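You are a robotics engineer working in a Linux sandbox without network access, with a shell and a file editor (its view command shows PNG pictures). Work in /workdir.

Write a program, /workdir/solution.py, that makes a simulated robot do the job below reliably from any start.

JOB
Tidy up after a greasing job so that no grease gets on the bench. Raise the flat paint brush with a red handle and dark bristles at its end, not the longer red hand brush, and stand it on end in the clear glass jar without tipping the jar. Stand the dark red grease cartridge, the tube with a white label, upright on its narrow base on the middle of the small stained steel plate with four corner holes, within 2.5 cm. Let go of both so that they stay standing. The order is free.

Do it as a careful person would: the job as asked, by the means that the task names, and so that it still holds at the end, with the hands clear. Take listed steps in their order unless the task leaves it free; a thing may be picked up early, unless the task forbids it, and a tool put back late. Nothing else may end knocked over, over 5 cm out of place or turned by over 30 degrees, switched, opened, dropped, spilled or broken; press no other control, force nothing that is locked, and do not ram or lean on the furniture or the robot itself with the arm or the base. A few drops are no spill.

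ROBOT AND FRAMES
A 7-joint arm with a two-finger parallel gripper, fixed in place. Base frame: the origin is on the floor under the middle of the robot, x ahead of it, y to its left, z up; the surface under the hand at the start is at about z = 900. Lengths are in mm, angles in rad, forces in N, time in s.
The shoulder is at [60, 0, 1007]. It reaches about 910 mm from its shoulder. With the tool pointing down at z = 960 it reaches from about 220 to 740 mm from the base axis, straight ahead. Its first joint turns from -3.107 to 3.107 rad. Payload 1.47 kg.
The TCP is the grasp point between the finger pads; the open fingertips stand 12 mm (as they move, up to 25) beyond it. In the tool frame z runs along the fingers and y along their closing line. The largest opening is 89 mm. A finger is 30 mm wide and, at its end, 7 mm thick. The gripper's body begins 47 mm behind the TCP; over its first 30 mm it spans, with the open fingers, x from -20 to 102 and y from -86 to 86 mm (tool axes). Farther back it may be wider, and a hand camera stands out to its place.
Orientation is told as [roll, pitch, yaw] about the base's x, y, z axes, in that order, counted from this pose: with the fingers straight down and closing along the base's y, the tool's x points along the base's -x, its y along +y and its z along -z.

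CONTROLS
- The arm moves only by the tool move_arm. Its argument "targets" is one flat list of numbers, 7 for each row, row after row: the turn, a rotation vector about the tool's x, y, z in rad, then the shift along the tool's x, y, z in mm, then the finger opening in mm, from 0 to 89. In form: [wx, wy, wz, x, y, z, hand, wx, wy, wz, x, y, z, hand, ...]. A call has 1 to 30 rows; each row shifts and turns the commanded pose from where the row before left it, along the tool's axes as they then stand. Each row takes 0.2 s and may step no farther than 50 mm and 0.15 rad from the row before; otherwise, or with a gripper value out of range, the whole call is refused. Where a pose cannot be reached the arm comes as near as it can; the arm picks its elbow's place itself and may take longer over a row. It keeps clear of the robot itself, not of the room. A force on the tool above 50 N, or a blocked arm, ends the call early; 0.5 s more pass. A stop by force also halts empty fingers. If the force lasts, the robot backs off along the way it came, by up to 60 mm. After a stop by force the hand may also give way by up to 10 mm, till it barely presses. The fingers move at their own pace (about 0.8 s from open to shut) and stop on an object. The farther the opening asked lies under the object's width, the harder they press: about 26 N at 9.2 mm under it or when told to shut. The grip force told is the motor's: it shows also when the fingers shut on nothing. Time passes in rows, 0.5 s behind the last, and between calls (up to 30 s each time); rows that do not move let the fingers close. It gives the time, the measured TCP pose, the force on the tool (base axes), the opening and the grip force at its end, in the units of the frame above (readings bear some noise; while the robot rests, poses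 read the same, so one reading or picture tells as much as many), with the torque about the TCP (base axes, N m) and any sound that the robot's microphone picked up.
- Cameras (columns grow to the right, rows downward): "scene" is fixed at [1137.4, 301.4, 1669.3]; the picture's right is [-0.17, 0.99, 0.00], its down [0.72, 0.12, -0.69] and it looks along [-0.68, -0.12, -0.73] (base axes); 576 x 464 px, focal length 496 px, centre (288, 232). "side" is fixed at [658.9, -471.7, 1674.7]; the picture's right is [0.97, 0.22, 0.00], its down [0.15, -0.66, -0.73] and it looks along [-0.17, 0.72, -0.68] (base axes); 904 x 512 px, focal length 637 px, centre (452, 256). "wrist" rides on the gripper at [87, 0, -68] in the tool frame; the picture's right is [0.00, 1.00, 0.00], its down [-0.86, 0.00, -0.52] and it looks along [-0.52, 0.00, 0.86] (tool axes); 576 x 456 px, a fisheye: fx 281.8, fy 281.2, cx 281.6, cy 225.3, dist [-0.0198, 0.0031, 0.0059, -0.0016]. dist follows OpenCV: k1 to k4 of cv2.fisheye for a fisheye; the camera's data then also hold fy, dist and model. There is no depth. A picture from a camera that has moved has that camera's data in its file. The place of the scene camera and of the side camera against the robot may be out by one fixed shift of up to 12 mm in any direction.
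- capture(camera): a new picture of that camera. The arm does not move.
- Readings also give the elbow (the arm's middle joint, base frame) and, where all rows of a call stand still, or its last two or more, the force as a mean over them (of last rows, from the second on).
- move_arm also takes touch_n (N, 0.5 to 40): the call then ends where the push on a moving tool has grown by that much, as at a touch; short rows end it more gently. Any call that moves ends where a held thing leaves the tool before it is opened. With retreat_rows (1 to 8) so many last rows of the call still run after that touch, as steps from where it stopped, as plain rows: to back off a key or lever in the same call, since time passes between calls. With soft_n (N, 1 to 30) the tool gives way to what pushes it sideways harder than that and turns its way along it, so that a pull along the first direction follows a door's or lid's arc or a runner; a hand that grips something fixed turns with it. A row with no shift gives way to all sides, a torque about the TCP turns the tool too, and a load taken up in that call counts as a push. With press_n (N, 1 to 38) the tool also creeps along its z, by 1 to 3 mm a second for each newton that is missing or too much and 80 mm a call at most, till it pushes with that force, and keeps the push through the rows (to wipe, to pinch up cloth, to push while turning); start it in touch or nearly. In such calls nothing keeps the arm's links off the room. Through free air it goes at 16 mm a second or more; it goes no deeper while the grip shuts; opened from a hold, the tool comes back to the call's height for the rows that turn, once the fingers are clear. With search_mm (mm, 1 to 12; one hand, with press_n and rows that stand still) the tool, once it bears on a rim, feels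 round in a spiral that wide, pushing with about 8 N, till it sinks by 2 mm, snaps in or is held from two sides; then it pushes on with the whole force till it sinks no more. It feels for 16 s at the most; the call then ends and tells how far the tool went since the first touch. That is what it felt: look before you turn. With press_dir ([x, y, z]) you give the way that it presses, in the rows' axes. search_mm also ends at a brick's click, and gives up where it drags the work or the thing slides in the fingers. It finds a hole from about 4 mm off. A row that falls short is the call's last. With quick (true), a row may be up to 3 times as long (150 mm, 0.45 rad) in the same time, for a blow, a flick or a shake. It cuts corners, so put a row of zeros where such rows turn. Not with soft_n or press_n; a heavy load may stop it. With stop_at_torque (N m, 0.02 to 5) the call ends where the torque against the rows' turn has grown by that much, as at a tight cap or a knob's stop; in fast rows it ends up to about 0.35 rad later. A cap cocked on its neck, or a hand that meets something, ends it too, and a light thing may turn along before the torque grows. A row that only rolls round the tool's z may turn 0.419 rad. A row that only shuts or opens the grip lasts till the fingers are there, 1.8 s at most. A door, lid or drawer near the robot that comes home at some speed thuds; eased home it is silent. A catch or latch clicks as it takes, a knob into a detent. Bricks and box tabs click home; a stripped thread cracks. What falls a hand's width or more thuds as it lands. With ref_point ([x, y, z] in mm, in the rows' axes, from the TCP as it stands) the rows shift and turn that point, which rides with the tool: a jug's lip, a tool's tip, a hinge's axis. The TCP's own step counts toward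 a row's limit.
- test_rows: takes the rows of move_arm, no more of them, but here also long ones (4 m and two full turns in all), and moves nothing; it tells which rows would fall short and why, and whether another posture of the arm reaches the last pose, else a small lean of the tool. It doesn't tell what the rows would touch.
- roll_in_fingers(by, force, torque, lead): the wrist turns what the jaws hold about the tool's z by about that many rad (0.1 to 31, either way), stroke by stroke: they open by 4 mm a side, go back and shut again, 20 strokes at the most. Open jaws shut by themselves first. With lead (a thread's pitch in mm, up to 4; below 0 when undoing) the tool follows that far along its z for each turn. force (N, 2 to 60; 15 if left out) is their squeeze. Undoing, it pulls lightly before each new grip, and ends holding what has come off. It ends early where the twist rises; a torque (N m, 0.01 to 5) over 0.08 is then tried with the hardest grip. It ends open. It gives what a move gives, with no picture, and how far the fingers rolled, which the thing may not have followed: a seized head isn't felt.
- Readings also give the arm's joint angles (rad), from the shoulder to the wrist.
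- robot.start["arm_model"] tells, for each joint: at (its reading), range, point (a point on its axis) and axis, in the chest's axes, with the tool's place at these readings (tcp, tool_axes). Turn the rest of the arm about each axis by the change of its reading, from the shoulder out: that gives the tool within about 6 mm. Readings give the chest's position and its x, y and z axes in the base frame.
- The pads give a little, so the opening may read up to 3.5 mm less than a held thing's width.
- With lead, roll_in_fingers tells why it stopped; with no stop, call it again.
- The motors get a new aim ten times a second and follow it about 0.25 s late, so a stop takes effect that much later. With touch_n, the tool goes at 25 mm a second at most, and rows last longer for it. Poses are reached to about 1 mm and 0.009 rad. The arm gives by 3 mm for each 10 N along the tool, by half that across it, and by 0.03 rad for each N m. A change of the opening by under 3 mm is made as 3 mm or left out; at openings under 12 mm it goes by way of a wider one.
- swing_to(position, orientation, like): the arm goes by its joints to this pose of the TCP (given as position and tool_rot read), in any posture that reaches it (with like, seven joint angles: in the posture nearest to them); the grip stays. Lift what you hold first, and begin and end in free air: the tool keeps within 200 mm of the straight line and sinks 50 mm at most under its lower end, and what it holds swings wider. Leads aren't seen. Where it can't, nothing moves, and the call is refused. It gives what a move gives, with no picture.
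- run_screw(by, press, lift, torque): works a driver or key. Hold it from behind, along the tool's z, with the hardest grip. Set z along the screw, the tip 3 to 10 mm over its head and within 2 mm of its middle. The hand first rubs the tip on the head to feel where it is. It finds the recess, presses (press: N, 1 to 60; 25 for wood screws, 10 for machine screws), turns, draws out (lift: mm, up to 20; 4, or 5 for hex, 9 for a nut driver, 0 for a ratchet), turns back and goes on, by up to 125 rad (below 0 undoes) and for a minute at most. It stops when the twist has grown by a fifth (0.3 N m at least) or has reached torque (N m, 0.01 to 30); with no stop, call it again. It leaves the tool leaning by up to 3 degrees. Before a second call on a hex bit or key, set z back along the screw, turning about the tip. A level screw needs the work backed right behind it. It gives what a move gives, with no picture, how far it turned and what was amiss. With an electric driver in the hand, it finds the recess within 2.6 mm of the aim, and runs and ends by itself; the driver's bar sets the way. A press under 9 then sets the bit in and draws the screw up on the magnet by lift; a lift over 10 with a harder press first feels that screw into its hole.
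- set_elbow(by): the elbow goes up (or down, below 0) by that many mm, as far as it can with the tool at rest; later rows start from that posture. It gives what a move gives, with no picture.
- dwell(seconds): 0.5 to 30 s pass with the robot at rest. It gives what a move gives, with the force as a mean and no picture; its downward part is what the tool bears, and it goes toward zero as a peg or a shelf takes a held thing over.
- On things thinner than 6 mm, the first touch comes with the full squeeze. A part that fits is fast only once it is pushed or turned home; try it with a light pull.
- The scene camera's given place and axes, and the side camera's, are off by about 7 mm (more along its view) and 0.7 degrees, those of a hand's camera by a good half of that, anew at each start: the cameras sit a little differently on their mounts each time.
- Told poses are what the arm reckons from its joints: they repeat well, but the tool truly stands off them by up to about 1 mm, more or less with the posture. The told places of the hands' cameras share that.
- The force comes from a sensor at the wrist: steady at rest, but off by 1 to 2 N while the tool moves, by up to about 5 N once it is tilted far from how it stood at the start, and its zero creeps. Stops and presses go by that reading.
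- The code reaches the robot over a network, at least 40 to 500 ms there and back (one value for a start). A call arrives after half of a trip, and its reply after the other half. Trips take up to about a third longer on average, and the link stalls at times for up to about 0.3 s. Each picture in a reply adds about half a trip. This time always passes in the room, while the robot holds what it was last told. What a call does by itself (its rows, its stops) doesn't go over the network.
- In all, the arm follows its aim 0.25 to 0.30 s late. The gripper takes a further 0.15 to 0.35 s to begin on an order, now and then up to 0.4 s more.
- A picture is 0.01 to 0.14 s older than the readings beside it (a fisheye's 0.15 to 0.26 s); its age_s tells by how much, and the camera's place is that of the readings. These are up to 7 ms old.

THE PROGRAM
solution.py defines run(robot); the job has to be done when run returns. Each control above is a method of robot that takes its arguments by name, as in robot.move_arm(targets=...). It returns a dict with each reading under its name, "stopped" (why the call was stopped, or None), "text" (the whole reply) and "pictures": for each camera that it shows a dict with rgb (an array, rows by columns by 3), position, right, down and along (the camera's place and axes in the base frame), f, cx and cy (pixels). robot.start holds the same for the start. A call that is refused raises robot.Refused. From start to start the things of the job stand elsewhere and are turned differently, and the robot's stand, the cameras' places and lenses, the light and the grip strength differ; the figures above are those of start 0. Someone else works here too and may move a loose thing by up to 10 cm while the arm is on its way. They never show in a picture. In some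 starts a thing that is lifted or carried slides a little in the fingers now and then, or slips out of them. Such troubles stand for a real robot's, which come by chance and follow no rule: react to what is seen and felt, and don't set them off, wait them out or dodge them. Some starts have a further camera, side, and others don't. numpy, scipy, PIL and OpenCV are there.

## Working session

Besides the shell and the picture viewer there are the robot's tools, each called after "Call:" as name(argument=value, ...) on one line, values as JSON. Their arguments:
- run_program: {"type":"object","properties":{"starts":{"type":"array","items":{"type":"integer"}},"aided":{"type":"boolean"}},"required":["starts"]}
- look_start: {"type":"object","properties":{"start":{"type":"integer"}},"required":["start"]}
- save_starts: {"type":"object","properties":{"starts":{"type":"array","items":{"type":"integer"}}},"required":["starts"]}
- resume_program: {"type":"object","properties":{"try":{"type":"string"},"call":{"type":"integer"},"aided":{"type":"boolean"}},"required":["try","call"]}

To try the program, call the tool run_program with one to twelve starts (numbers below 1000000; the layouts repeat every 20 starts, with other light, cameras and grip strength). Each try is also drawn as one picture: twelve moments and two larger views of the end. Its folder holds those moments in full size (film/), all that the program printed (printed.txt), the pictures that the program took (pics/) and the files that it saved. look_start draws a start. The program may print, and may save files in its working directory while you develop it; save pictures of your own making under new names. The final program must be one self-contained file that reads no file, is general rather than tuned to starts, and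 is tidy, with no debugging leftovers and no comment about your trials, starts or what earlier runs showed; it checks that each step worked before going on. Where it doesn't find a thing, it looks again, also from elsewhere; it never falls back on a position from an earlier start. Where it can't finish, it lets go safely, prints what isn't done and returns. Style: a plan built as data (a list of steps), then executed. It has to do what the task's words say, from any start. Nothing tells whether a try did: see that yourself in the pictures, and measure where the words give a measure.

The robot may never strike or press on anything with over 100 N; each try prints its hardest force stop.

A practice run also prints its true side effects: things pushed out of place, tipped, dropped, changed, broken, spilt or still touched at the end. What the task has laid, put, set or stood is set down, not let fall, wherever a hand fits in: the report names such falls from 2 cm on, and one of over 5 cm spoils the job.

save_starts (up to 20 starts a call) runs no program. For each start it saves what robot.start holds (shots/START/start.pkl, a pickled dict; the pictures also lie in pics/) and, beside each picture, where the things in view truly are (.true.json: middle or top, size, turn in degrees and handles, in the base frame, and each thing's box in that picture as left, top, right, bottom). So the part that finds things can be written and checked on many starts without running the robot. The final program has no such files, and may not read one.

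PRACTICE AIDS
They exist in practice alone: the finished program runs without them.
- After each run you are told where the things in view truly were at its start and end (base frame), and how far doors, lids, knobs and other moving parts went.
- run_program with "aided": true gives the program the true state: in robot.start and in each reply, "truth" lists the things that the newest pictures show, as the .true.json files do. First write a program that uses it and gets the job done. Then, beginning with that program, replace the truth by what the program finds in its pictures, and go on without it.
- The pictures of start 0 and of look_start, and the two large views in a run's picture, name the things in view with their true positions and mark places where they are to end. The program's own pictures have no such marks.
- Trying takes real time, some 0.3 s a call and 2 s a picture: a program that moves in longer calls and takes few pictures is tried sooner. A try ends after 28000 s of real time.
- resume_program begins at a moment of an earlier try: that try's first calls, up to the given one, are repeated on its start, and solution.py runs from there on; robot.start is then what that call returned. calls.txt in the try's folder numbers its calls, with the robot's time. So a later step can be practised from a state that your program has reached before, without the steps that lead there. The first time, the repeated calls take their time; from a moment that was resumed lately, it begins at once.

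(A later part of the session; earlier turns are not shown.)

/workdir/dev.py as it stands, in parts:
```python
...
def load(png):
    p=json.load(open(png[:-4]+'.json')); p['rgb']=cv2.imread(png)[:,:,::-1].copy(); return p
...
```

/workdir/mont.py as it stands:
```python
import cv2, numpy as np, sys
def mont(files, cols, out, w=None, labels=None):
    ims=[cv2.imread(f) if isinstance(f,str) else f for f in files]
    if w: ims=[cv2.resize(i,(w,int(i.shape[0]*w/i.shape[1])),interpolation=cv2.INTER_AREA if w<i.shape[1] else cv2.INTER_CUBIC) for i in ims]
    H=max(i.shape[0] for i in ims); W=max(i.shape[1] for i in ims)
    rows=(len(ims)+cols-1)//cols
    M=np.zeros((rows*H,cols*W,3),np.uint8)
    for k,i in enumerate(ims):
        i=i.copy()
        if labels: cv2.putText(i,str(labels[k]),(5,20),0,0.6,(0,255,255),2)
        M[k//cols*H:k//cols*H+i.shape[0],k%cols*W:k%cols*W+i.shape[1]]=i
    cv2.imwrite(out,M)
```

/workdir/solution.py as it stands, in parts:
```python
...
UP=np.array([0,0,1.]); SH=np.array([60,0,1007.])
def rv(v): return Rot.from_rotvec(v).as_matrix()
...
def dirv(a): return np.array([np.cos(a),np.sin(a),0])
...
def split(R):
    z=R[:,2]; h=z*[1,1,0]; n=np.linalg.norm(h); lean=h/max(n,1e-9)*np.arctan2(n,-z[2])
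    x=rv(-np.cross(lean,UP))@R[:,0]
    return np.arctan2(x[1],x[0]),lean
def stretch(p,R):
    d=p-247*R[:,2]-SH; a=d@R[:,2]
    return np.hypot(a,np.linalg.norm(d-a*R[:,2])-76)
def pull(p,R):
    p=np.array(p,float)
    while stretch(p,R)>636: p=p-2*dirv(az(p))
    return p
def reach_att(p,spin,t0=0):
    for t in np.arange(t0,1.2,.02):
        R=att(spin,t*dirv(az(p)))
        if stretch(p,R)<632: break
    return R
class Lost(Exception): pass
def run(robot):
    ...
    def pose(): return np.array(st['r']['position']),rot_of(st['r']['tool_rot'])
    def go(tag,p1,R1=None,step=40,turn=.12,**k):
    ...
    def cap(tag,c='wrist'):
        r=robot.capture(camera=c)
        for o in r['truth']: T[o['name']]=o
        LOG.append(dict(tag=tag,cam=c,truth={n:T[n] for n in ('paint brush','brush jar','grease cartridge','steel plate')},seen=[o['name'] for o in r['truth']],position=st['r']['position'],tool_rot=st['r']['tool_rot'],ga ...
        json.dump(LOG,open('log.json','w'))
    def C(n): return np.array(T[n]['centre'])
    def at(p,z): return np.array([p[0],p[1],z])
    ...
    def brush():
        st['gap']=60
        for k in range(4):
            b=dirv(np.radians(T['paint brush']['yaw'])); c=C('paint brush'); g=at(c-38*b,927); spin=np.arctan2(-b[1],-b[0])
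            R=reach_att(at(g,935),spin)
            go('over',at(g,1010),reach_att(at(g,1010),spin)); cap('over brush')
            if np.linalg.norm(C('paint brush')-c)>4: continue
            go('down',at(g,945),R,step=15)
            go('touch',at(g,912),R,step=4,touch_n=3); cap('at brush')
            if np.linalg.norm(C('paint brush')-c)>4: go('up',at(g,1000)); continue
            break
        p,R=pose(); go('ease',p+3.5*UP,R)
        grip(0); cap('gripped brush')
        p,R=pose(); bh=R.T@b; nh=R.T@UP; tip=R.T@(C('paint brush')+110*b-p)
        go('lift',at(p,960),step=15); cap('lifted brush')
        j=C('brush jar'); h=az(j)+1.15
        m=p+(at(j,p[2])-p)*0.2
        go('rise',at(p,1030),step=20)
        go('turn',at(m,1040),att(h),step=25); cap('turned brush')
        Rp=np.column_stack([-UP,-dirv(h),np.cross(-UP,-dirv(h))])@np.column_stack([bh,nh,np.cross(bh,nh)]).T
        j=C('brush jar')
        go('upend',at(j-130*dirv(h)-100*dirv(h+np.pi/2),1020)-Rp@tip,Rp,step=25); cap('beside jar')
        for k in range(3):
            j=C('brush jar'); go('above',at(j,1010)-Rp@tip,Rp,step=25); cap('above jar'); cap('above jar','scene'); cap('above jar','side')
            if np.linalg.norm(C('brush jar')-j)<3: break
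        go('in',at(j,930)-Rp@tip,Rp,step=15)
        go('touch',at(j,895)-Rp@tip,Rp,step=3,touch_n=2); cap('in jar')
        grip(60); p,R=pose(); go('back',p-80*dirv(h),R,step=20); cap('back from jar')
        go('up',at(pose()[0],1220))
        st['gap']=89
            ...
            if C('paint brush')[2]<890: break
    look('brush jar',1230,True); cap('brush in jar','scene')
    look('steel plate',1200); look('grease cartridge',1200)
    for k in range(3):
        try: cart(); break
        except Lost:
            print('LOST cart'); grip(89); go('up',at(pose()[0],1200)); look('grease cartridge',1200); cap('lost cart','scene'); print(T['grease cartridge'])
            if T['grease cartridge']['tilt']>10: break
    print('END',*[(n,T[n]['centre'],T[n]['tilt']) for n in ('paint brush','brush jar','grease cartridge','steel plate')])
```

```bash
cd /workdir; ls runs/005_start8; sed -n 6,60p runs/005_start8/printed.txt | cut -c1-175; echo; sed -n 6,48p runs/005_start0/printed.txt | cut -c1-195
```

```text
calls.txt
film
film.png
log.json
pics
printed.txt
solution.py
swing      t=3.6 p=[ 438.8  280.7 1189.5] gap=88.7 gf=0.0 F=[0.0, -0.5, 0.2] q=[ 0.6 -0.4  0.   2.   0.   1.  -0. ] 
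look       t=6.2 p=[ 584.5  155.  1111.1] gap=88.7 gf=0.1 F=[0.0, -0.8, 0.2] q=[ 0.4 -0.2 -0.1  2.  -0.   0.7  0. ] 
over       t=12.8 p=[ 587.1  184.7 1009.3] gap=60.0 gf=0.1 F=[-0.2, -0.1, 0.1] q=[ 0.4  0.3 -0.1  1.6  0.   1.3 -2.3] 
down       t=15.3 p=[588.8 184.1 944. ] gap=60.0 gf=0.0 F=[-0.3, -0.1, -0.2] q=[ 0.4  0.3 -0.1  1.7  0.   1.1 -2.3] 
touch      t=17.8 p=[588.5 185.  921.3] gap=60.0 gf=0.1 F=[-0.3, -0.3, 0.9] q=[ 0.4  0.3 -0.1  1.7  0.   1.1 -2.3] stopped in row 9: the force on the tool changed by
ease       t=19.5 p=[588.  185.1 924.7] gap=60.0 gf=0.0 F=[0.0, 0.1, -0.3] q=[ 0.4  0.3 -0.1  1.7  0.   1.1 -2.3] 
grip0      t=21.1 p=[588.5 185.3 925.1] gap=25.2 gf=28.1 F=[-0.1, 0.3, 0.5] q=[ 0.4  0.3 -0.1  1.7  0.   1.1 -2.3] 
      paint brush: ([622.0, 167.0, 908.0], -28.0, 1) in hand [-38.1  -0.4  17.2] h [26.3 -0.7 17. ]
lift       t=23.1 p=[587.8 185.2 959.7] gap=25.5 gf=0.1 F=[-0.1, -0.2, -0.1] q=[ 0.4  0.3 -0.1  1.7  0.   1.2 -2.3] 
      paint brush: ([617.0, 169.0, 910.0], -28.0, 2) in hand [-33.4  -0.5  49.7] h [31.  -0.8 48.7]
rise       t=24.6 p=[587.9 185.2 964.3] gap=0.0 gf=22.8 F=[0.2, 0.2, -0.1] q=[ 0.4  0.3 -0.1  1.7  0.   1.2 -2.3] stopped in row 1: the held thing left the tool; th
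      paint brush: ([618.0, 170.0, 908.0], -28.0, 0) in hand [-33.6   0.8  56.4] h [30.4  1.9 56.2]
LOST brush
up         t=26.5 p=[ 588.2  184.6 1149.6] gap=88.7 gf=0.1 F=[0.2, -0.1, -0.8] q=[ 0.4  0.4 -0.1  1.   0.   1.8 -2.3] 
look       t=32.9 p=[ 579.2  158.1 1110. ] gap=88.7 gf=0.1 F=[-0.1, -0.6, 0.1] q=[ 0.4 -0.2 -0.1  2.  -0.   0.7  0. ] 
over       t=39.4 p=[ 584.8  187.5 1010.6] gap=59.7 gf=0.1 F=[-0.3, -0.1, 0.0] q=[ 0.4  0.3 -0.1  1.6  0.   1.3 -2.3] 
down       t=41.8 p=[584.8 188.1 945.1] gap=59.7 gf=0.2 F=[0.1, -0.2, 0.1] q=[ 0.4  0.3 -0.1  1.7  0.   1.1 -2.3] 
touch      t=44.4 p=[585.  188.  921.3] gap=60.0 gf=0.7 F=[-0.3, -0.2, 0.7] q=[ 0.4  0.3 -0.1  1.8  0.   1.1 -2.3] stopped in row 9: the force on the tool changed by
ease       t=46.0 p=[584.6 187.9 924.7] gap=59.7 gf=0.1 F=[0.2, -0.2, 0.1] q=[ 0.4  0.3 -0.1  1.8  0.   1.1 -2.3] 
grip0      t=47.9 p=[584.7 187.8 925.5] gap=25.2 gf=27.8 F=[0.1, -0.5, 1.2] q=[ 0.4  0.3 -0.1  1.8  0.   1.1 -2.3] 
lift       t=49.9 p=[584.7 188.1 958.4] gap=25.2 gf=27.4 F=[-0.1, 0.0, -0.8] q=[ 0.4  0.3 -0.1  1.7  0.   1.2 -2.3] 
      paint brush: ([619.0, 170.0, 941.0], -28.0, 0) in hand [-38.8   0.1  17.4] h [25.6 -0.2 17.4]
rise       t=52.3 p=[ 584.4  188.2 1031.6] gap=25.2 gf=27.8 F=[-0.1, -0.2, -0.4] q=[ 0.4  0.3 -0.1  1.5  0.   1.4 -2.3] 
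      paint brush: ([618.0, 171.0, 1014.0], -28.0, 0) in hand [-37.7   0.5  17.7] h [26.7  0.2 17.5]
turn       t=54.8 p=[ 562.4  211.3 1039.6] gap=25.2 gf=27.8 F=[-0.1, -0.1, -0.8] q=[ 0.5  0.2 -0.1  1.5  0.   1.4 -1.4] 
      paint brush: ([571.0, 174.0, 1022.0], -78.0, 0) in hand [-38.3   0.6  17.6] h [26.3  0.2 17.6]
upend      t=59.0 p=[ 600.7  180.8 1168. ] gap=25.2 gf=28.1 F=[-0.5, -1.0, -0.6] q=[-0.1  0.5 -0.1  1.5  1.5  1.9 -2. ] 
      paint brush: ([597.0, 197.0, 1130.0], -89.0, 90) in hand [-37.9  -0.2  16.8] h [26.1 -0.  17.5]
above      t=61.8 p=[ 474.3  287.4 1158.1] gap=25.2 gf=28.5 F=[-0.1, -1.0, -0.4] q=[ 0.1  0.   0.   2.   1.5  1.7 -2.1] 
      paint brush: ([471.0, 304.0, 1119.0], 122.0, 90) in hand [-39.    0.3  17.1] h [26.   0.4 17.8]
in         t=65.5 p=[ 474.7  287.3 1077.1] gap=25.2 gf=27.8 F=[-0.2, -0.9, -0.6] q=[ 0.1  0.2  0.   2.1  1.5  1.7 -2.3] 
      paint brush: ([471.0, 304.0, 1038.0], 116.0, 91) in hand [-39.2  -0.   16.9] h [25.8 -0.2 17.2]
touch      t=68.5 p=[ 474.8  287.1 1052.5] gap=25.2 gf=28.1 F=[-0.4, -0.9, 0.5] q=[ 0.1  0.2  0.   2.1  1.5  1.7 -2.3] stopped in row 11: the force on the tool changed b
      paint brush: ([471.0, 304.0, 1014.0], 110.0, 91) in hand [-38.6  -0.1  17.1] h [25.4 -0.2 17.5]
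grip60     t=70.8 p=[ 474.8  287.2 1052.8] gap=60.0 gf=0.1 F=[-0.4, -0.8, -0.3] q=[ 0.1  0.2  0.   2.1  1.5  1.7 -2.3] 
      paint brush: ([477.0, 275.0, 1008.0], 104.0, 110) in hand [-44.8  -0.4 -12.2] h [ 16.1  -0.1 -34. ]
      brush jar: ([471.0, 304.0, 945.0], -91.0, 0) in hand [-107.7    0.    17.6]
back       t=72.6 p=[ 492.3  209.  1052.4] gap=60.0 gf=0.1 F=[-0.3, -0.5, -0.3] q=[-0.   0.3 -0.1  2.   1.4  1.8 -2.3] 
      paint brush: ([479.0, 272.0, 998.0], 104.0, 123) in hand [-54.2   0.5  64.5] h [ 0.7  1.2 30.4]
up         t=75.0 p=[ 492.2  209.4 1219.7] gap=60.0 gf=0.0 F=[-0.6, -0.7, -0.2] q=[-0.1  0.1 -0.1  1.9  1.4  1.9 -1.9] 
swing      t=78.3 p=[ 439.   280.1 1229.5] gap=60.0 gf=0.1 F=[-0.3, -0.2, 0.2] q=[ 0.6 -0.4  0.   1.9  0.   1.1 -0. ] 
look       t=81.6 p=[ 267.   451.4 1199.7] gap=88.7 gf=0.1 F=[-0.4, -0.4, -0.3] q=[ 0.8 -0.3  0.3  1.9  0.1  1.  -0.1] 
look       t=85.2 p=[ 170.4  703.7 1202.6] gap=88.7 gf=0.0 F=[-0.4, -0.4, 0.0] q=[ 1.2  0.6  0.5  0.8 -0.3  1.3  0.1] 
over       t=87.4 p=[ 180.1  762.6 1128.3] gap=88.7 gf=0.0 F=[-0.4, 0.1, -0.6] q=[ 1.2  0.7  0.4  0.9 -0.4  1.   0.1] 
down       t=90.4 p=[ 179.5  763.5 1060.5] gap=88.7 gf=0.0 F=[-0.1, -0.2, 0.0] q=[ 1.1  0.7  0.4  1.2 -0.4  0.7  0.2] 
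grip0      t=93.1 p=[ 179.3  763.6 1060.7] gap=36.8 gf=28.0 F=[0.2, -0.6, 1.4] q=[ 1.1  0.7  0.4  1.2 -0.4  0.7  0.2] 
lift       t=95.6 p=[ 179.2  764.  1085.5] gap=36.8 gf=27.2 F=[-0.2, -0.5, -2.2] q=[ 1.2  0.7  0.4  1.1 -0.4  0.8  0.2] 
      grease cartridge: ([179.0, 764.0, 1020.0], 81.0, 0) in hand [-39.1  -0.   52.5]
carry      t=99.5 p=[ 283.6  486.3 1084.1] gap=36.8 gf=27.6 F=[-0.3, -0.6, -1.8] q=[ 0.8 -0.3  0.4  2.2  0.2  0.5 -0.1] 
      grease cartridge: ([284.0, 486.0, 1019.0], 65.0, 0) in hand [-39.2   0.6  52. ]
touch      t=102.7 p=[ 283.   487.6 1065.6] gap=36.8 gf=27.6 F=[0.2, -0.6, -0.4] q=[ 0.8 -0.2  0.4  2.3  0.2  0.5 -0.1] stopped in row 9: the force on the tool changed by
      grease cartridge: ([283.0, 487.0, 1000.0], 65.0, 0) in hand [-39.8   0.4  52.1]
grip89     t=105.9 p=[ 283.7  487.3 1065.4] gap=88.7 gf=0.1 F=[0.0, -0.6, 0.0] q=[ 0.8 -0.2  0.4  2.3  0.2  0.5 -0.1] 
up         t=107.7 p=[ 282.7  485.8 1199.9] gap=88.7 gf=0.1 F=[-0.3, -0.4, 0.1] q=[ 0.7 -0.3  0.3  1.9  0.2  0.9 -0.1] 
END ('paint brush', [479.0, 272.0, 998.0], 123) ('brush jar', [471.0, 304.0, 945.0], 0) ('grease cartridge', [283.0, 487.0, 1000.0], 0) ('steel plate', [283.0, 487.0, 902.0], 

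swing      t=3.7 p=[ 519.5  213.9 1190.1] gap=88.8 gf=0.1 F=[0.0, 0.4, -0.2] q=[ 0.4 -0.3  0.   1.9  0.   1.   0. ] 
look       t=7.3 p=[ 699.2   15.4 1111.4] gap=88.8 gf=0.2 F=[-0.2, 0.3, -0.4] q=[ 0.2  0.2 -0.2  1.7  0.   0.8 -0. ] 
over       t=12.2 p=[ 750.8   50.5 1008.9] gap=60.0 gf=0.1 F=[0.2, 0.1, 0.0] q=[ 0.1  0.7 -0.   0.9  0.   1.4 -1.2] 
down       t=14.4 p=[749.9  51.4 945.7] gap=60.0 gf=0.0 F=[0.2, -0.1, 0.0] q=[ 0.1  0.8 -0.   0.9  0.   1.4 -1.2] 
      paint brush: ([795.0, 11.0, 908.0], -97.0, 0) in hand [-26.   53.2  39.7] h [37.5 42.2 40.1]
touch      t=16.6 p=[750.   51.3 929.5] gap=60.0 gf=0.1 F=[0.0, 0.1, 0.4] q=[ 0.1  0.8 -0.   0.9 -0.   1.3 -1.2] stopped in row 7: the force on the tool changed by
      paint brush: ([796.0, 11.0, 908.0], -98.0, 0) in hand [-25.5  54.8  23.6] h [38.4 44.7 24. ]
up         t=18.3 p=[734.   49.5 999.8] gap=60.0 gf=0.0 F=[0.1, 0.1, -0.7] q=[ 0.1  0.8  0.   0.8 -0.   1.5 -1.2] 
over       t=20.1 p=[ 802.1   49.  1010.5] gap=60.0 gf=0.1 F=[-0.2, -0.1, 0.1] q=[ 0.1  0.8  0.   0.9 -0.   1.2 -1.4] 
down       t=22.3 p=[801.6  48.8 944.3] gap=60.0 gf=0.0 F=[0.3, 0.0, 0.2] q=[ 0.   0.9  0.   0.9 -0.   1.1 -1.4] 
touch      t=24.3 p=[800.8  48.2 928.2] gap=60.0 gf=0.1 F=[-0.1, -0.2, 0.7] q=[ 0.   0.9  0.   0.9 -0.   1.1 -1.4] stopped in row 6: the force on the tool changed by
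ease       t=25.8 p=[801.   48.7 931.8] gap=60.0 gf=0.0 F=[0.2, 0.3, -0.1] q=[ 0.   0.9  0.   0.9 -0.   1.1 -1.4] 
grip0      t=27.9 p=[801.3  49.3 936.1] gap=0.0 gf=20.8 F=[-0.3, 0.2, 0.9] q=[ 0.   0.9  0.   0.9 -0.   1.1 -1.4] stopped in row 1: the held thing left the tool; th
      paint brush: ([808.0, 6.0, 908.0], -99.0, 3) in hand [-43.3   5.6  28.3] h [21.3  6.4 31.6]
LOST brush
up         t=30.0 p=[ 713.2   43.2 1150.6] gap=88.8 gf=0.0 F=[-0.1, -0.1, 0.2] q=[ 0.   0.6  0.1  0.8 -0.   1.5 -1.4] 
      paint brush: ([809.0, 6.0, 908.0], -99.0, 0) in hand [-35.6  37.5 258.3] h [ 28.9  37.5 261.4]
look       t=34.3 p=[ 769.6    5.7 1109. ] gap=88.8 gf=0.1 F=[0.2, 0.3, -0.2] q=[ 0.1  0.4 -0.1  1.3  0.1  0.9 -0. ] 
over       t=38.1 p=[ 814.9   43.  1011.1] gap=60.0 gf=0.0 F=[0.1, 0.1, 0.3] q=[ 0.   0.8  0.1  0.9 -0.1  1.1 -1.3] 
down       t=40.4 p=[814.7  43.7 944.5] gap=60.0 gf=0.0 F=[0.1, 0.2, -0.3] q=[ 0.   0.9  0.1  0.8 -0.1  1.1 -1.3] 
touch      t=42.5 p=[815.3  44.1 929.3] gap=60.0 gf=0.4 F=[0.0, 0.2, 1.0] q=[ 0.   0.9  0.1  0.9 -0.1  1.1 -1.3] stopped in row 6: the force on the tool changed by
ease       t=43.9 p=[815.5  43.9 932.6] gap=60.0 gf=0.1 F=[0.1, 0.0, 0.1] q=[ 0.   0.9  0.1  0.9 -0.1  1.1 -1.3] 
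grip0      t=45.7 p=[815.4  44.  935.7] gap=0.0 gf=19.2 F=[-0.4, 0.3, 3.8] q=[ 0.   0.9  0.1  0.9 -0.1  1.1 -1.3] 
      paint brush: ([822.0, 0.0, 908.0], -103.0, 3) in hand [-44.    5.5  27.9] h [20.2  9.  32.6]
lift       t=47.3 p=[812.8  44.4 956. ] gap=0.0 gf=21.6 F=[0.0, -0.1, 0.0] q=[ 0.   0.9  0.1  0.8 -0.1  1.1 -1.3] stopped in row 2: the held thing left the tool; th
      paint brush: ([822.0, 0.0, 908.0], -103.0, 0) in hand [-45.2   2.7  48.1] h [19.1  6.2 52.8]
LOST brush
up         t=49.5 p=[ 722.6   39.3 1150.2] gap=88.8 gf=0.1 F=[0.5, 0.1, 0.7] q=[ 0.   0.6  0.1  0.8 -0.1  1.5 -1.3] 
look       t=53.6 p=[7.8180e+02 6.0000e-01 1.1093e+03] gap=88.8 gf=0.1 F=[0.3, -0.3, 0.3] q=[ 0.1  0.5 -0.1  1.2  0.1  0.9 -0. ] 
over       t=57.4 p=[ 831.1   36.5 1010.8] gap=60.0 gf=0.1 F=[0.1, 0.0, 0.1] q=[-0.   0.8  0.1  0.9 -0.1  1.  -1.3] 
down       t=60.5 p=[829.9  37.7 944.9] gap=60.0 gf=0.0 F=[0.0, 0.2, -0.1] q=[-0.   0.9  0.1  0.9 -0.1  1.  -1.2] 
touch      t=62.5 p=[830.   37.1 932. ] gap=60.0 gf=0.2 F=[-0.1, -0.2, 1.2] q=[-0.   0.9  0.1  0.9 -0.1  1.  -1.2] stopped in row 6: the force on the tool changed by
ease       t=64.0 p=[830.   37.2 935.2] gap=60.0 gf=0.0 F=[-0.1, -0.1, 0.1] q=[-0.   0.9  0.1  0.9 -0.1  1.  -1.2] 
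grip0      t=66.8 p=[829.9  37.3 935.4] gap=0.0 gf=21.0 F=[-0.3, 0.1, 2.5] q=[-0.   0.9  0.1  0.9 -0.1  1.  -1.2] 
      paint brush: ([832.0, -5.0, 908.0], -114.0, 3) in hand [-43.3   2.2  25.8] h [18.8 13.6 36.1]
lift       t=68.4 p=[829.6  36.6 958.7] gap=0.0 gf=21.2 F=[0.1, 0.2, -0.1] q=[-0.   0.9  0.1  0.9 -0.1  1.  -1.2] 
      paint brush: ([833.0, -5.0, 908.0], -114.0, 0) in hand [-44.5  -4.6  48. ] h [17.3  5.9 58. ]
rise       t=70.6 p=[ 810.2   36.5 1029.8] gap=0.0 gf=21.3 F=[-0.1, 0.0, 0.3] q=[-0.   0.8  0.1  0.8 -0.1  1.2 -1.3] 
turn       t=72.6 p=[ 701.3   68.3 1040.2] gap=0.0 gf=20.7 F=[0.0, 0.3, 0.1] q=[ 0.   0.7  0.2  0.8 -0.1  1.6 -1.4] 
upend      t=77.3 p=[ 647.6   74.5 1170.5] gap=0.0 gf=20.8 F=[0.1, -0.3, -0.5] q=[-0.7  0.3  0.5  1.8  1.6  1.5 -2. ] 
above      t=80.7 p=[ 544.4  204.  1161.7] gap=0.0 gf=21.2 F=[0.1, -0.1, -0.4] q=[-0.6 -0.2  0.5  2.3  1.9  1.4 -2.1] 
in         t=84.0 p=[ 545.   204.1 1081.1] gap=0.0 gf=21.5 F=[-0.1, -0.1, 0.2] q=[-0.6  0.   0.5  2.3  1.8  1.4 -2.4] 
touch      t=87.3 p=[ 545.8  203.  1046.1] gap=0.0 gf=20.9 F=[0.3, 0.0, 0.0] q=[-0.6  0.1  0.5  2.3  1.8  1.4 -2.5] 
```

```bash
cd /workdir; python3 -c "
from mont import *; import glob,json
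L=json.load(open('runs/005_start1/log.json')); F=sorted(glob.glob('runs/005_start1/pics/*.png'))[3:]
k=[i for i,l in enumerate(L) if l['tag'] in ('beside jar','above jar','in jar','back from jar','brush in jar','over plate')][:9]
mont([F[i] for i in k],3,'view/a.png',w=576,labels=[L[i]['tag'] for i in k])"
```

```text
(no output)
```

View /workdir/view/a.png

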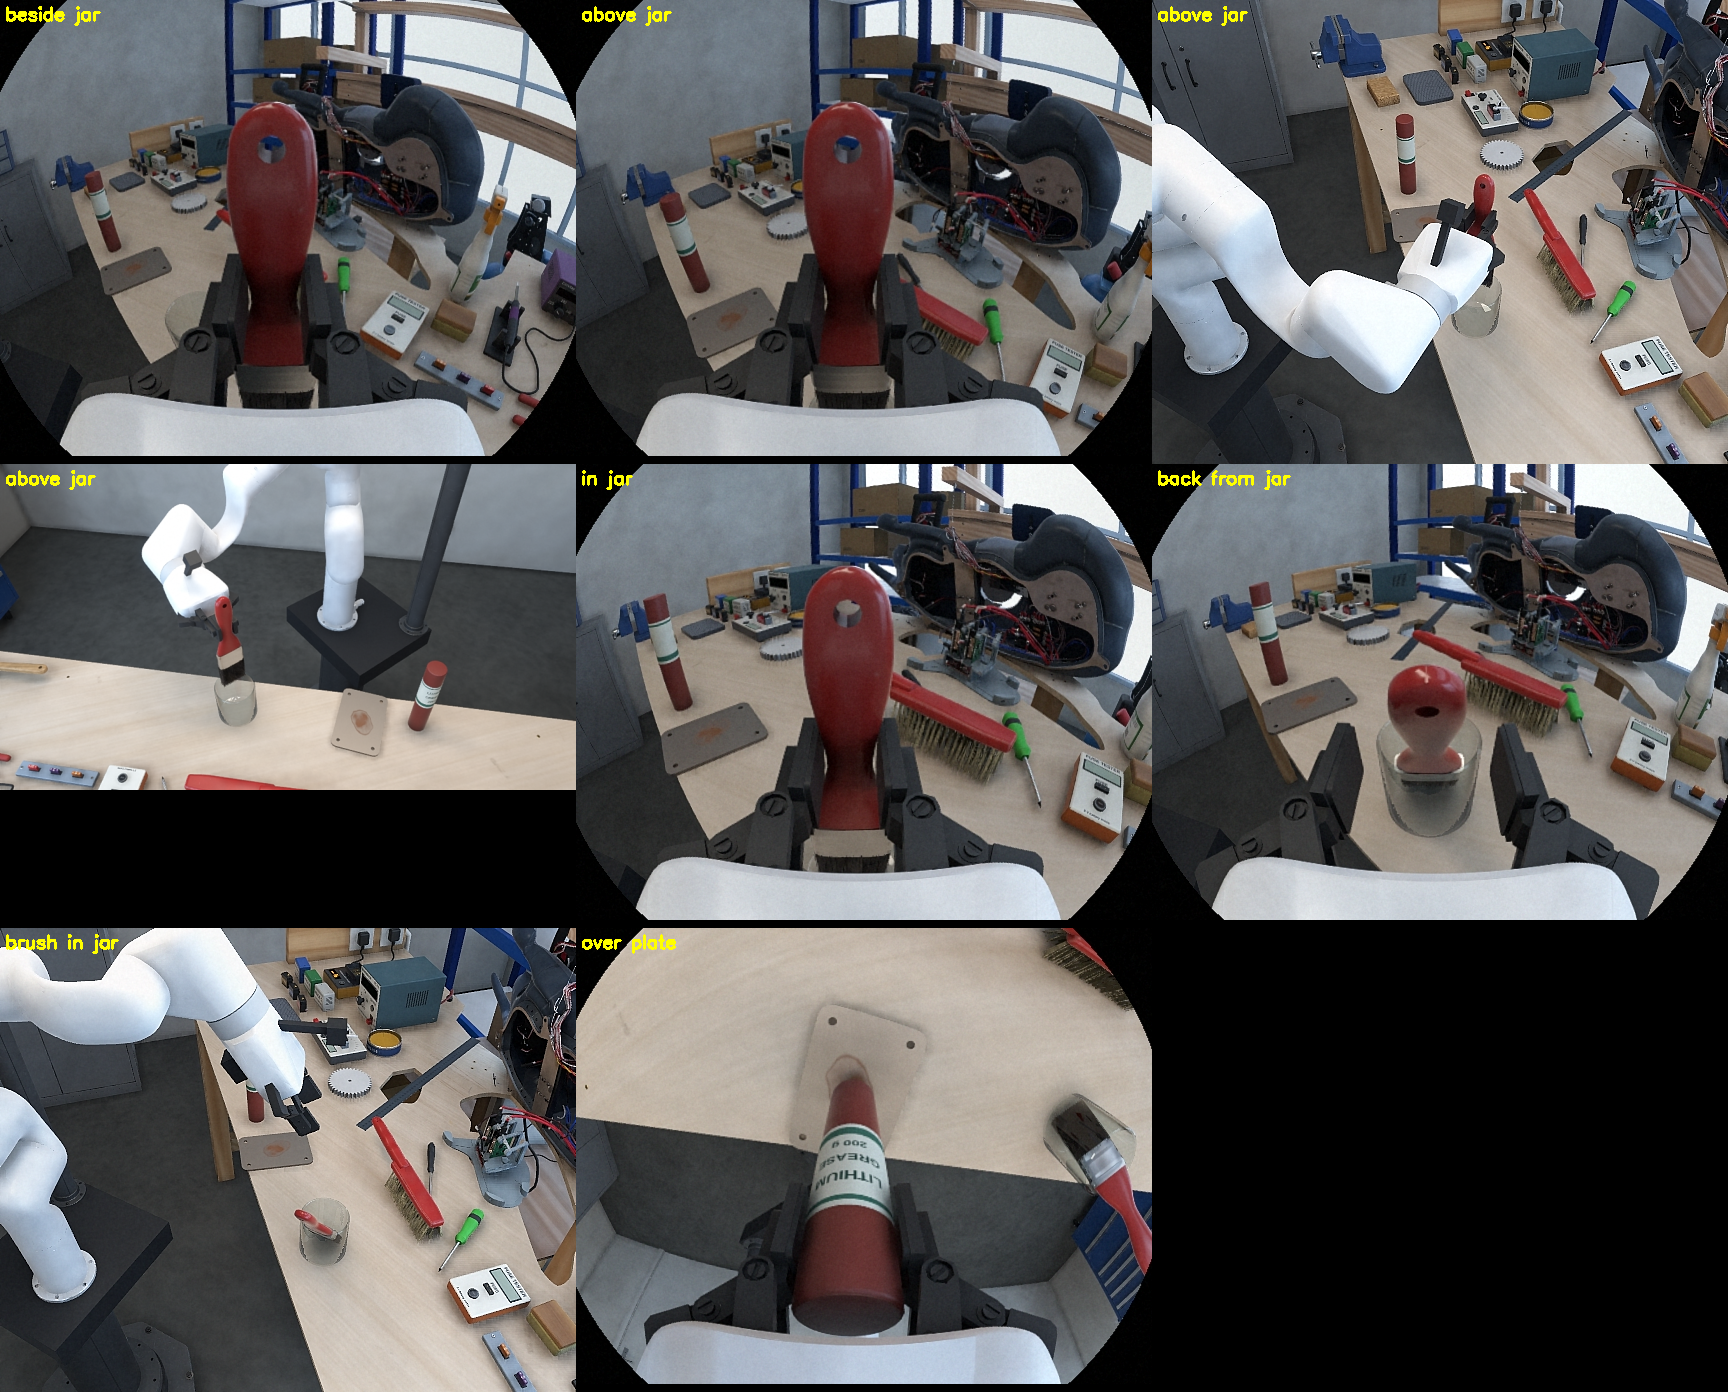

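```bash
cd /workdir; python3 - <<'E'
s=open('solution.py').read()
s=s.replace("while stretch(p,R)>636","while stretch(p,R)>644").replace("def reach_att(p,spin,t0=0):","def reach_att(p,spin,t0=0,lim=632):").replace("stretch(p,R)<632","stretch(p,R)<lim").replace("1.2,.02","1.2,.01")
s=s.replace("R=reach_att(at(g,935),spin)","R=reach_att(at(g,928),spin,lim=642); print('lean',np.round(R[2],2))")
s=s.replace("""            go('down',at(g,945),R,step=15)
            go('touch',at(g,912),R,step=4,touch_n=3); cap('at brush')
            if np.linalg.norm(C('paint brush')-c)>4: go('up',at(g,1000)); continue
            break
        p,R=pose(); go('ease',p+3.5*UP,R)
""","""            g=at(c-38*b,909)-17*R[:,2]; st['gap']=44
            go('down',g+24*UP,R,step=15); cap('at brush')
            if np.linalg.norm(C('paint brush')-c)>4: go('up',at(g,1000)); continue
            go('touch',g-12*UP,R,step=3,touch_n=3)
            if np.linalg.norm(C('paint brush')-c)>4: go('up',at(g,1000)); continue
            break
        p,R=pose(); go('ease',p+(1.5-9*abs(R[2,1]))*UP,R)
""")
s=s.replace("""        go('touch',at(j,895)-Rp@tip,Rp,step=3,touch_n=2); cap('in jar')
""","""        Rp=rv(np.cross(UP,dirv(h))*np.radians(9))@Rp; j=j+9*dirv(h)
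        go('lean',at(j,920)-Rp@tip,Rp,step=8,turn=.04)
        go('touch',at(j,895)-Rp@tip,Rp,step=3,touch_n=2); cap('in jar')
""")
s=s.replace("        go('lift',at(p,960),step=15); cap('lifted brush')\n","        go('lift',at(p,960),step=15); cap('lifted brush')\n        if st['r']['finger_gap']<10: raise Lost\n")
s=s.replace("at(j-130*dirv(h)-100*dirv(h+np.pi/2),1020)","at(j-150*dirv(h)-150*dirv(h+np.pi/2),1020)")
s=s.replace("    print('END',","    print('\\n'*3+'.'*1800);print('END',")
open('solution.py','w').write(s)
E
cat > summ.py <<'E'
import sys,glob,re
for d in sorted(glob.glob(f'runs/{sys.argv[1]}_*'),key=lambda d:int(d.split('start')[1])):
    print('==',d); last={}; tag=''
    for l in open(d+'/printed.txt'):
        l=l.rstrip()
        if l.startswith(('LOST','END','lean [',"{'name")): print('  ',l[:230]); continue
        m=re.match(r'\s+([a-z ]+): (\(.*\)) in hand (\[.*?\])',l)
        if not m:
            if ' t=' in l:
                tag=l.split()[0]; gf=float(re.search('gf=(\S+)',l)[1]); gap=float(re.search('gap=(\S+)',l)[1]); held=gf>10 and gap>10
                if 'reach' in l or 'sound' in l or 'left the' in l or (tag.startswith('grip0') and not 20<gap<38): print('  ',l[:60],l[l.index('gap='):][:20],l[-110:])
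            continue
        import numpy as np
        ih=np.array(m[3][1:-1].split(),float); n=m[1]; o=eval(m[2])
        if n in last:
            if held and np.linalg.norm(ih)<110:
                if last[n][2] and np.linalg.norm(ih-last[n][0])>2.2: print('   SLIDE',tag,n,last[n][0],'->',ih,o)
            elif np.linalg.norm(np.array(o[0])-last[n][1][0])>2.5: print('   moved',tag,n,last[n][1],'->',o)
        last[n]=(ih,o,held and np.linalg.norm(ih)<110)
E
```

```text
(no output)
```

Call:
run_program(starts=[0,2,3,4,5,7], aided=true)

```text
start 0: the program ran to its end; ended at 74 s after 53 calls; force stops 0; side effects: none; picture: runs/006_start0/film.png
truly, at the start (base frame, mm): paint brush middle [739.0, 15.0, 908.0], turned -107.0 degrees; brush jar middle [556.0, 231.0, 945.0], turned -72.0 degrees; grease cartridge middle [462.0, 446.0, 995.0], turned -124.0 degrees; steel plate middle [361.0, 357.0, 902.0], turned -148.0 degrees; hand brush middle [578.0, 451.0, 939.0], turned -45.0 degrees
truly, at the end (base frame, mm): paint brush middle [555.0, 258.0, 1013.0], turned -89.0 degrees; brush jar middle [556.0, 231.0, 945.0], turned -72.0 degrees; grease cartridge middle [362.0, 357.0, 1000.0], turned -122.0 degrees; steel plate middle [361.0, 357.0, 902.0], turned -148.0 degrees; hand brush middle [578.0, 451.0, 939.0], turned -45.0 degrees; screwdriver middle [621.0, 518.0, 906.0], turned -73.0 degrees
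truly, parts that move: test key slides from 0 (shut) to 2 (open) mm: -0 at the start, -0 to -0 on the way, -0 at the end; flux remover bottle trigger turns from 0 (shut) to 20 (open) degrees: -0 at the start, -0 to -0 on the way, -0 at the end; brass insert slides from 0 (shut) to 6 (open) mm: 0 at the start, 0 to 0 on the way, 0 at the end
.2 F=[0.1, 0.1, -1.8] q=[ 0.6 -0.1  0.3  1.9  0.   1.3 -0. ] stopped in row 9: the force on the tool changed by
      grease cartridge: ([361.0, 357.0, 1000.0], -122.0, 0) in hand [-2.8 -0.4 65.8]
grip89     t=72.3 p=[ 361.4  357.1 1066.2] gap=88.4 gf=0.0 F=[0.1, -0.2, 0.2] q=[ 0.6 -0.1  0.3  1.9  0.   1.3 -0. ] 
      grease cartridge: ([362.0, 357.0, 1000.0], -122.0, 0) in hand [-2.7  0.3 66.1]
up         t=74.0 p=[ 361.7  357.7 1198.2] gap=88.4 gf=0.1 F=[0.7, -0.1, 0.1] q=[ 0.6  0.   0.3  1.3 -0.   1.7  0. ] 



...............................................................................................................................................................................................................................................................................................................................................................................................................................................................................................................................................................................................................................................................................................................................................................................................................................................................................................................................................................................................................................................................................................................................................................................................................................................................................................................................................................................................................................................................................................................................................................................................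.........................................................................................................................................................................................................................................................................
END ('paint brush', [555.0, 258.0, 1013.0], 81) ('brush jar', [556.0, 231.0, 945.0], 0) ('grease cartridge', [362.0, 357.0, 1000.0], 0) ('steel plate', [361.0, 357.0, 902.0], 0)

start 2: the program ran to its end; ended at 66 s after 53 calls; force stops 0; side effects: none; picture: runs/006_start2/film.png
truly, at the start (base frame, mm): paint brush middle [655.0, 111.0, 908.0], turned 157.0 degrees; brush jar middle [450.0, 180.0, 945.0], turned 74.0 degrees; grease cartridge middle [244.0, 402.0, 995.0], turned 62.0 degrees; steel plate middle [254.0, 522.0, 902.0], turned 131.0 degrees
truly, at the end (base frame, mm): paint brush middle [451.0, 213.0, 999.0], turned -92.0 degrees; brush jar middle [450.0, 180.0, 945.0], turned 74.0 degrees; grease cartridge middle [254.0, 523.0, 1000.0], turned 67.0 degrees; steel plate middle [254.0, 522.0, 902.0], turned 131.0 degrees; drive gear middle [321.0, 675.0, 907.0], turned -45.0 degrees; servo horn middle [261.0, 787.0, 958.0], turned to 22.0 degrees (shut -70.0, open 70.0); sweep key middle [192.0, 798.0, 934.0], slid to -0.0 (shut 0.0, open 2.0); servo tester middle [222.0, 817.0, 927.0], turned -45.0 degrees; hand brush middle [543.0, 416.0, 939.0], turned -45.0 degrees; servo dial middle [191.0, 840.0, 943.0], turned to 0.0 degrees (shut 0.0, open 120.0); servo tester switch middle [146.0, 845.0, 938.0], slid to 0.0 (shut 0.0, open 10.0); screwdriver middle [586.0, 483.0, 906.0], turned -73.0 degrees
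truly, parts that move: test key slides from 0 (shut) to 2 (open) mm: -0 at the start, -0 to -0 on the way, -0 at the end; flux remover bottle trigger turns from 0 (shut) to 20 (open) degrees: -0 at the start, -0 to -0 on the way, -0 at the end; servo horn turns from -70 (shut) to 70 (open) degrees: 22 at the start, 22 to 22 on the way, 22 at the end; sweep key slides from 0 (shut) to 2 (open) mm: -0 at the start, -0 to -0 on the way, -0 at the end; servo dial turns from 0 (shut) to 120 (open) degrees: 0 at the start, 0 to 0 on the way, 0 at the end; servo tester switch slides from 0 (shut) to 10 (open) mm: 0 at the start, 0 to 0 on the way, 0 at the end
0) in hand [ 1.  -0.3 65. ]
touch      t=62.5 p=[ 254.3  522.  1065.3] gap=36.7 gf=27.8 F=[0.1, -0.1, -2.0] q=[ 0.8  0.3  0.5  1.4 -0.1  1.5  0.1] stopped in row 10: the force on the tool changed b
      grease cartridge: ([254.0, 523.0, 1000.0], 67.0, 0) in hand [ 1.2 -0.4 65.3]
grip89     t=64.4 p=[ 254.1  521.4 1064.9] gap=88.8 gf=0.0 F=[-0.1, 0.0, -0.1] q=[ 0.8  0.3  0.5  1.4 -0.1  1.5  0.1] 
up         t=65.9 p=[ 248.8  511.5 1200.2] gap=88.8 gf=0.1 F=[0.0, -0.1, -0.5] q=[ 1.   0.5  0.5  0.6 -0.3  2.   0.1] 



...............................................................................................................................................................................................................................................................................................................................................................................................................................................................................................................................................................................................................................................................................................................................................................................................................................................................................................................................................................................................................................................................................................................................................................................................................................................................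.........................................................................................................................................................................................................................................................................................................................................................................................................................................................................................................................................................................................................
END ('paint brush', [451.0, 213.0, 999.0], 58) ('brush jar', [450.0, 180.0, 945.0], 0) ('grease cartridge', [254.0, 523.0, 1000.0], 0) ('steel plate', [254.0, 522.0, 902.0], 0)

start 3: the program ran to its end; ended at 111 s after 69 calls; force stops 0; side effects: none; picture: runs/006_start3/film.png
truly, at the start (base frame, mm): paint brush middle [698.0, 47.0, 908.0], turned -41.0 degrees; brush jar middle [571.0, 288.0, 945.0], turned 75.0 degrees; grease cartridge middle [243.0, 540.0, 995.0], turned -161.0 degrees; steel plate middle [368.0, 354.0, 902.0], turned 152.0 degrees; hand brush middle [579.0, 451.0, 939.0], turned -45.0 degrees
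truly, at the end (base frame, mm): paint brush middle [568.0, 319.0, 1014.0], turned -85.0 degrees; brush jar middle [570.0, 293.0, 945.0], turned 79.0 degrees; grease cartridge middle [368.0, 354.0, 1000.0], turned 179.0 degrees; steel plate middle [368.0, 354.0, 902.0], turned 152.0 degrees; hand brush middle [579.0, 451.0, 939.0], turned -45.0 degrees; screwdriver middle [621.0, 518.0, 906.0], turned -74.0 degrees
truly, parts that move: test key slides from 0 (shut) to 2 (open) mm: -0 at the start, -0 to -0 on the way, -0 at the end; flux remover bottle trigger turns from 0 (shut) to 20 (open) degrees: -0 at the start, -0 to -0 on the way, -0 at the end; servo horn turns from -70 (shut) to 70 (open) degrees: 22 at the start, 22 to 22 on the way, 22 at the end; sweep key slides from 0 (shut) to 2 (open) mm: -0 at the start, -0 to -0 on the way, -0 at the end; servo dial turns from 0 (shut) to 120 (open) degrees: 0 at the start, 0 to 0 on the way, 0 at the end; servo tester switch slides from 0 (shut) to 10 (open) mm: 0 at the start, 0 to 0 on the way, 0 at the end
[-0.4, -0.2, -1.8] q=[ 0.6 -0.   0.3  1.8  0.   1.4 -0. ] stopped in row 9: the force on the tool changed by
      grease cartridge: ([368.0, 355.0, 1000.0], 179.0, 0) in hand [-0.4 -1.  66.2]
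grip89     t=109.0 p=[ 369.1  354.2 1065.8] gap=88.9 gf=0.1 F=[0.2, -0.4, -0.1] q=[ 0.6 -0.   0.3  1.8  0.   1.4 -0. ] 
      grease cartridge: ([368.0, 354.0, 1000.0], 179.0, 0) in hand [-1.  -0.7 65.8]
up         t=110.8 p=[ 367.1  353.8 1200.1] gap=88.9 gf=0.0 F=[-0.3, -0.1, -0.4] q=[ 0.6  0.1  0.3  1.3 -0.   1.8  0. ] 



........................................................................................................................................................................................................................................................................................................................................................................................................................................................................................................................................................................................................................................................................................................................................................................................................................................................................................................................................................................................................................................................................................................................................................................................................................................................................................................................................................................................................................................................................................................................................................................................................................................................................................................................................................................................................................................................................
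END ('paint brush', [568.0, 319.0, 1014.0], 85) ('brush jar', [570.0, 293.0, 945.0], 0) ('grease cartridge', [368.0, 354.0, 1000.0], 0) ('steel plate', [368.0, 354.0, 902.0], 0)

start 4: the program ran to its end; ended at 76 s after 53 calls; force stops 0; side effects: none; picture: runs/006_start4/film.png
truly, at the start (base frame, mm): paint brush middle [640.0, 38.0, 908.0], turned -76.0 degrees; brush jar middle [480.0, 220.0, 945.0], turned 53.0 degrees; grease cartridge middle [104.0, 557.0, 995.0], turned -24.0 degrees; steel plate middle [255.0, 401.0, 902.0], turned -121.0 degrees
truly, at the end (base frame, mm): paint brush middle [478.0, 252.0, 999.0], turned -87.0 degrees; brush jar middle [480.0, 220.0, 945.0], turned 53.0 degrees; grease cartridge middle [254.0, 401.0, 1000.0], turned -46.0 degrees; steel plate middle [255.0, 401.0, 902.0], turned -121.0 degrees; hand brush middle [543.0, 416.0, 939.0], turned -45.0 degrees; drive gear middle [321.0, 675.0, 907.0], turned -45.0 degrees
truly, parts that move: test key slides from 0 (shut) to 2 (open) mm: -0 at the start, -0 to -0 on the way, -0 at the end; flux remover bottle trigger turns from 0 (shut) to 20 (open) degrees: -0 at the start, -0 to -0 on the way, -0 at the end; brass insert slides from 0 (shut) to 6 (open) mm: 0 at the start, 0 to 0 on the way, 0 at the end; servo horn turns from -70 (shut) to 70 (open) degrees: 22 at the start, 22 to 22 on the way, 22 at the end; sweep key slides from 0 (shut) to 2 (open) mm: -0 at the start, -0 to -0 on the way, -0 at the end; servo tester switch slides from 0 (shut) to 10 (open) mm: 0 at the start, 0 to 0 on the way, 0 at the end; servo dial turns from 0 (shut) to 120 (open) degrees: 0 at the start, 0 to 0 on the way, 0 at the end; output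 key slides from 0 (shut) to 2 (open) mm: -0 at the start, -0 to -0 on the way, -0 at the end
 0) in hand [-0.9 -0.  66.2]
touch      t=71.9 p=[ 254.6  401.6 1066. ] gap=36.9 gf=25.3 F=[0.0, -0.3, -1.5] q=[ 0.7 -0.1  0.4  1.9  0.1  1.4 -0. ] stopped in row 9: the force on the tool changed by
      grease cartridge: ([254.0, 401.0, 1000.0], -46.0, 0) in hand [-0.7 -0.1 66. ]
grip89     t=73.9 p=[ 254.9  402.  1065.6] gap=88.8 gf=0.0 F=[-0.2, -0.1, 0.4] q=[ 0.7 -0.1  0.4  1.9  0.1  1.4 -0. ] 
up         t=75.6 p=[ 255.2  401.  1199.6] gap=88.8 gf=0.0 F=[0.1, 0.1, 0.0] q=[ 0.7 -0.   0.4  1.4  0.   1.8 -0. ] 



........................................................................................................................................................................................................................................................................................................................................................................................................................................................................................................................................................................................................................................................................................................................................................................................................................................................................................................................................................................................................................................................................................................................................................................................................................................................................................................................................................................................................................................................................................................................................................................................................................................................................................................................................................................................................................................................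................
END ('paint brush', [478.0, 252.0, 999.0], 58) ('brush jar', [480.0, 220.0, 945.0], 0) ('grease cartridge', [254.0, 401.0, 1000.0], 0) ('steel plate', [255.0, 401.0, 902.0], 0)

start 5: the program ran to its end; ended at 75 s after 58 calls; force stops 0; side effects: none; picture: runs/006_start5/film.png
truly, at the start (base frame, mm): paint brush middle [704.0, 46.0, 908.0], turned 80.0 degrees; brush jar middle [534.0, 292.0, 945.0], turned -7.0 degrees; grease cartridge middle [295.0, 596.0, 995.0], turned 38.0 degrees; steel plate middle [356.0, 348.0, 902.0], turned 152.0 degrees
truly, at the end (base frame, mm): paint brush middle [531.0, 320.0, 1012.0], turned -84.0 degrees; brush jar middle [534.0, 292.0, 945.0], turned -7.0 degrees; grease cartridge middle [356.0, 347.0, 1000.0], turned 19.0 degrees; steel plate middle [356.0, 348.0, 902.0], turned 152.0 degrees; hand brush middle [578.0, 451.0, 939.0], turned -45.0 degrees; screwdriver middle [621.0, 518.0, 906.0], turned -73.0 degrees
truly, parts that move: test key slides from 0 (shut) to 2 (open) mm: -0 at the start, -0 to -0 on the way, -0 at the end; flux remover bottle trigger turns from 0 (shut) to 20 (open) degrees: -0 at the start, -0 to -0 on the way, -0 at the end; brass insert slides from 0 (shut) to 6 (open) mm: 0 at the start, 0 to 0 on the way, 0 at the end; servo horn turns from -70 (shut) to 70 (open) degrees: 22 at the start, 22 to 22 on the way, 22 at the end; sweep key slides from 0 (shut) to 2 (open) mm: -0 at the start, -0 to -0 on the way, -0 at the end; servo dial turns from 0 (shut) to 120 (open) degrees: 0 at the start, 0 to 0 on the way, 0 at the end; servo tester switch slides from 0 (shut) to 10 (open) mm: 0 at the start, 0 to 0 on the way, 0 at the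 end; output key slides from 0 (shut) to 2 (open) mm: -0 at the start, -0 to -0 on the way, -0 at the end
d [-12.3  -0.5  64.4]
touch      t=71.3 p=[ 356.8  347.3 1065.6] gap=36.8 gf=27.1 F=[-0.4, -0.1, -1.8] q=[ 0.6 -0.2  0.3  2.   0.1  1.1 -0.1] stopped in row 9: the force on the tool changed by
      grease cartridge: ([356.0, 347.0, 1000.0], 19.0, 0) in hand [-12.5  -0.4  64.4]
grip89     t=72.9 p=[ 357.1  347.7 1065.3] gap=88.8 gf=0.0 F=[-0.2, -0.2, 0.0] q=[ 0.6 -0.2  0.3  2.   0.1  1.1 -0.1] 
up         t=74.4 p=[ 355.3  347.9 1198.6] gap=88.8 gf=0.1 F=[-0.2, -0.3, -0.5] q=[ 0.6 -0.2  0.3  1.6  0.   1.5 -0. ] 



.............................................................................................................................................................................................................................................................................................................................................................................................................................................................................................................................................................................................................................................................................................................................................................................................................................................................................................................................................................................................................................................................................................................................................................................................................................................................................................................................................................................................................................................................................................................................................................................................................................................................................................................................................................................................................................................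...........................
END ('paint brush', [531.0, 320.0, 1012.0], 79) ('brush jar', [534.0, 292.0, 945.0], 0) ('grease cartridge', [356.0, 347.0, 1000.0], 0) ('steel plate', [356.0, 348.0, 902.0], 0)

start 7: the program ran to its end; ended at 79 s after 55 calls; force stops 0; side effects: grease tube tipped; grease tube was dropped, not set down; picture: runs/006_start7/film.png
truly, at the start (base frame, mm): paint brush middle [741.0, -17.0, 908.0], turned 45.0 degrees; brush jar middle [501.0, 181.0, 945.0], turned 122.0 degrees; grease cartridge middle [351.0, 456.0, 995.0], turned 62.0 degrees; steel plate middle [380.0, 306.0, 902.0], turned 162.0 degrees
truly, at the end (base frame, mm): paint brush middle [502.0, 208.0, 1013.0], turned -90.0 degrees; brush jar middle [501.0, 181.0, 945.0], turned 122.0 degrees; grease cartridge middle [396.0, 305.0, 923.0], turned -36.0 degrees; steel plate middle [380.0, 303.0, 902.0], turned 163.0 degrees; hand brush middle [578.0, 380.0, 939.0], turned -45.0 degrees; screwdriver middle [621.0, 448.0, 906.0], turned -73.0 degrees
truly, parts that move: test key slides from 0 (shut) to 2 (open) mm: -0 at the start, -0 to -0 on the way, -0 at the end; flux remover bottle trigger turns from 0 (shut) to 20 (open) degrees: -0 at the start, -0 to -0 on the way, -0 at the end; servo horn turns from -70 (shut) to 70 (open) degrees: 22 at the start, 22 to 22 on the way, 22 at the end; sweep key slides from 0 (shut) to 2 (open) mm: -0 at the start, -0 to -0 on the way, -0 at the end; servo dial turns from 0 (shut) to 120 (open) degrees: 0 at the start, 0 to 0 on the way, 0 at the end
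. ]
LOST cart
grip89     t=74.8 p=[ 379.8  305.8 1084.8] gap=88.8 gf=0.0 F=[0.2, -0.1, -0.3] q=[ 0.5 -0.1  0.2  1.8  0.   1.4 -0. ] 
up         t=76.1 p=[ 380.   305.2 1199.9] gap=88.8 gf=0.1 F=[0.2, -0.2, -1.0] q=[ 0.5 -0.   0.3  1.4  0.   1.8 -0. ] 
look       t=78.0 p=[ 366.1  278.1 1199.8] gap=88.8 gf=0.0 F=[0.4, -0.1, -0.6] q=[ 0.5 -0.6  0.2  2.1  0.2  1.1 -0.1] 
{'name': 'grease cartridge', 'centre': [396.0, 305.0, 923.0], 'size': [37.0, 37.0, 190.0], 'yaw': -36.0, 'tilt': 90, 'foot_top_z': [897.0, 949.0]}



........................................................................................................................................................................................................................................................................................................................................................................................................................................................................................................................................................................................................................................................................................................................................................................................................................................................................................................................................................................................................................................................................................................................................................................................................................................................................................................................................................................................................................................................................................................................................................................................................................................................................................................................................................................................................................................................................
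END ('paint brush', [502.0, 208.0, 1013.0], 81) ('brush jar', [501.0, 181.0, 945.0], 0) ('grease cartridge', [396.0, 305.0, 923.0], 90) ('steel plate', [380.0, 303.0, 902.0], 0)
```

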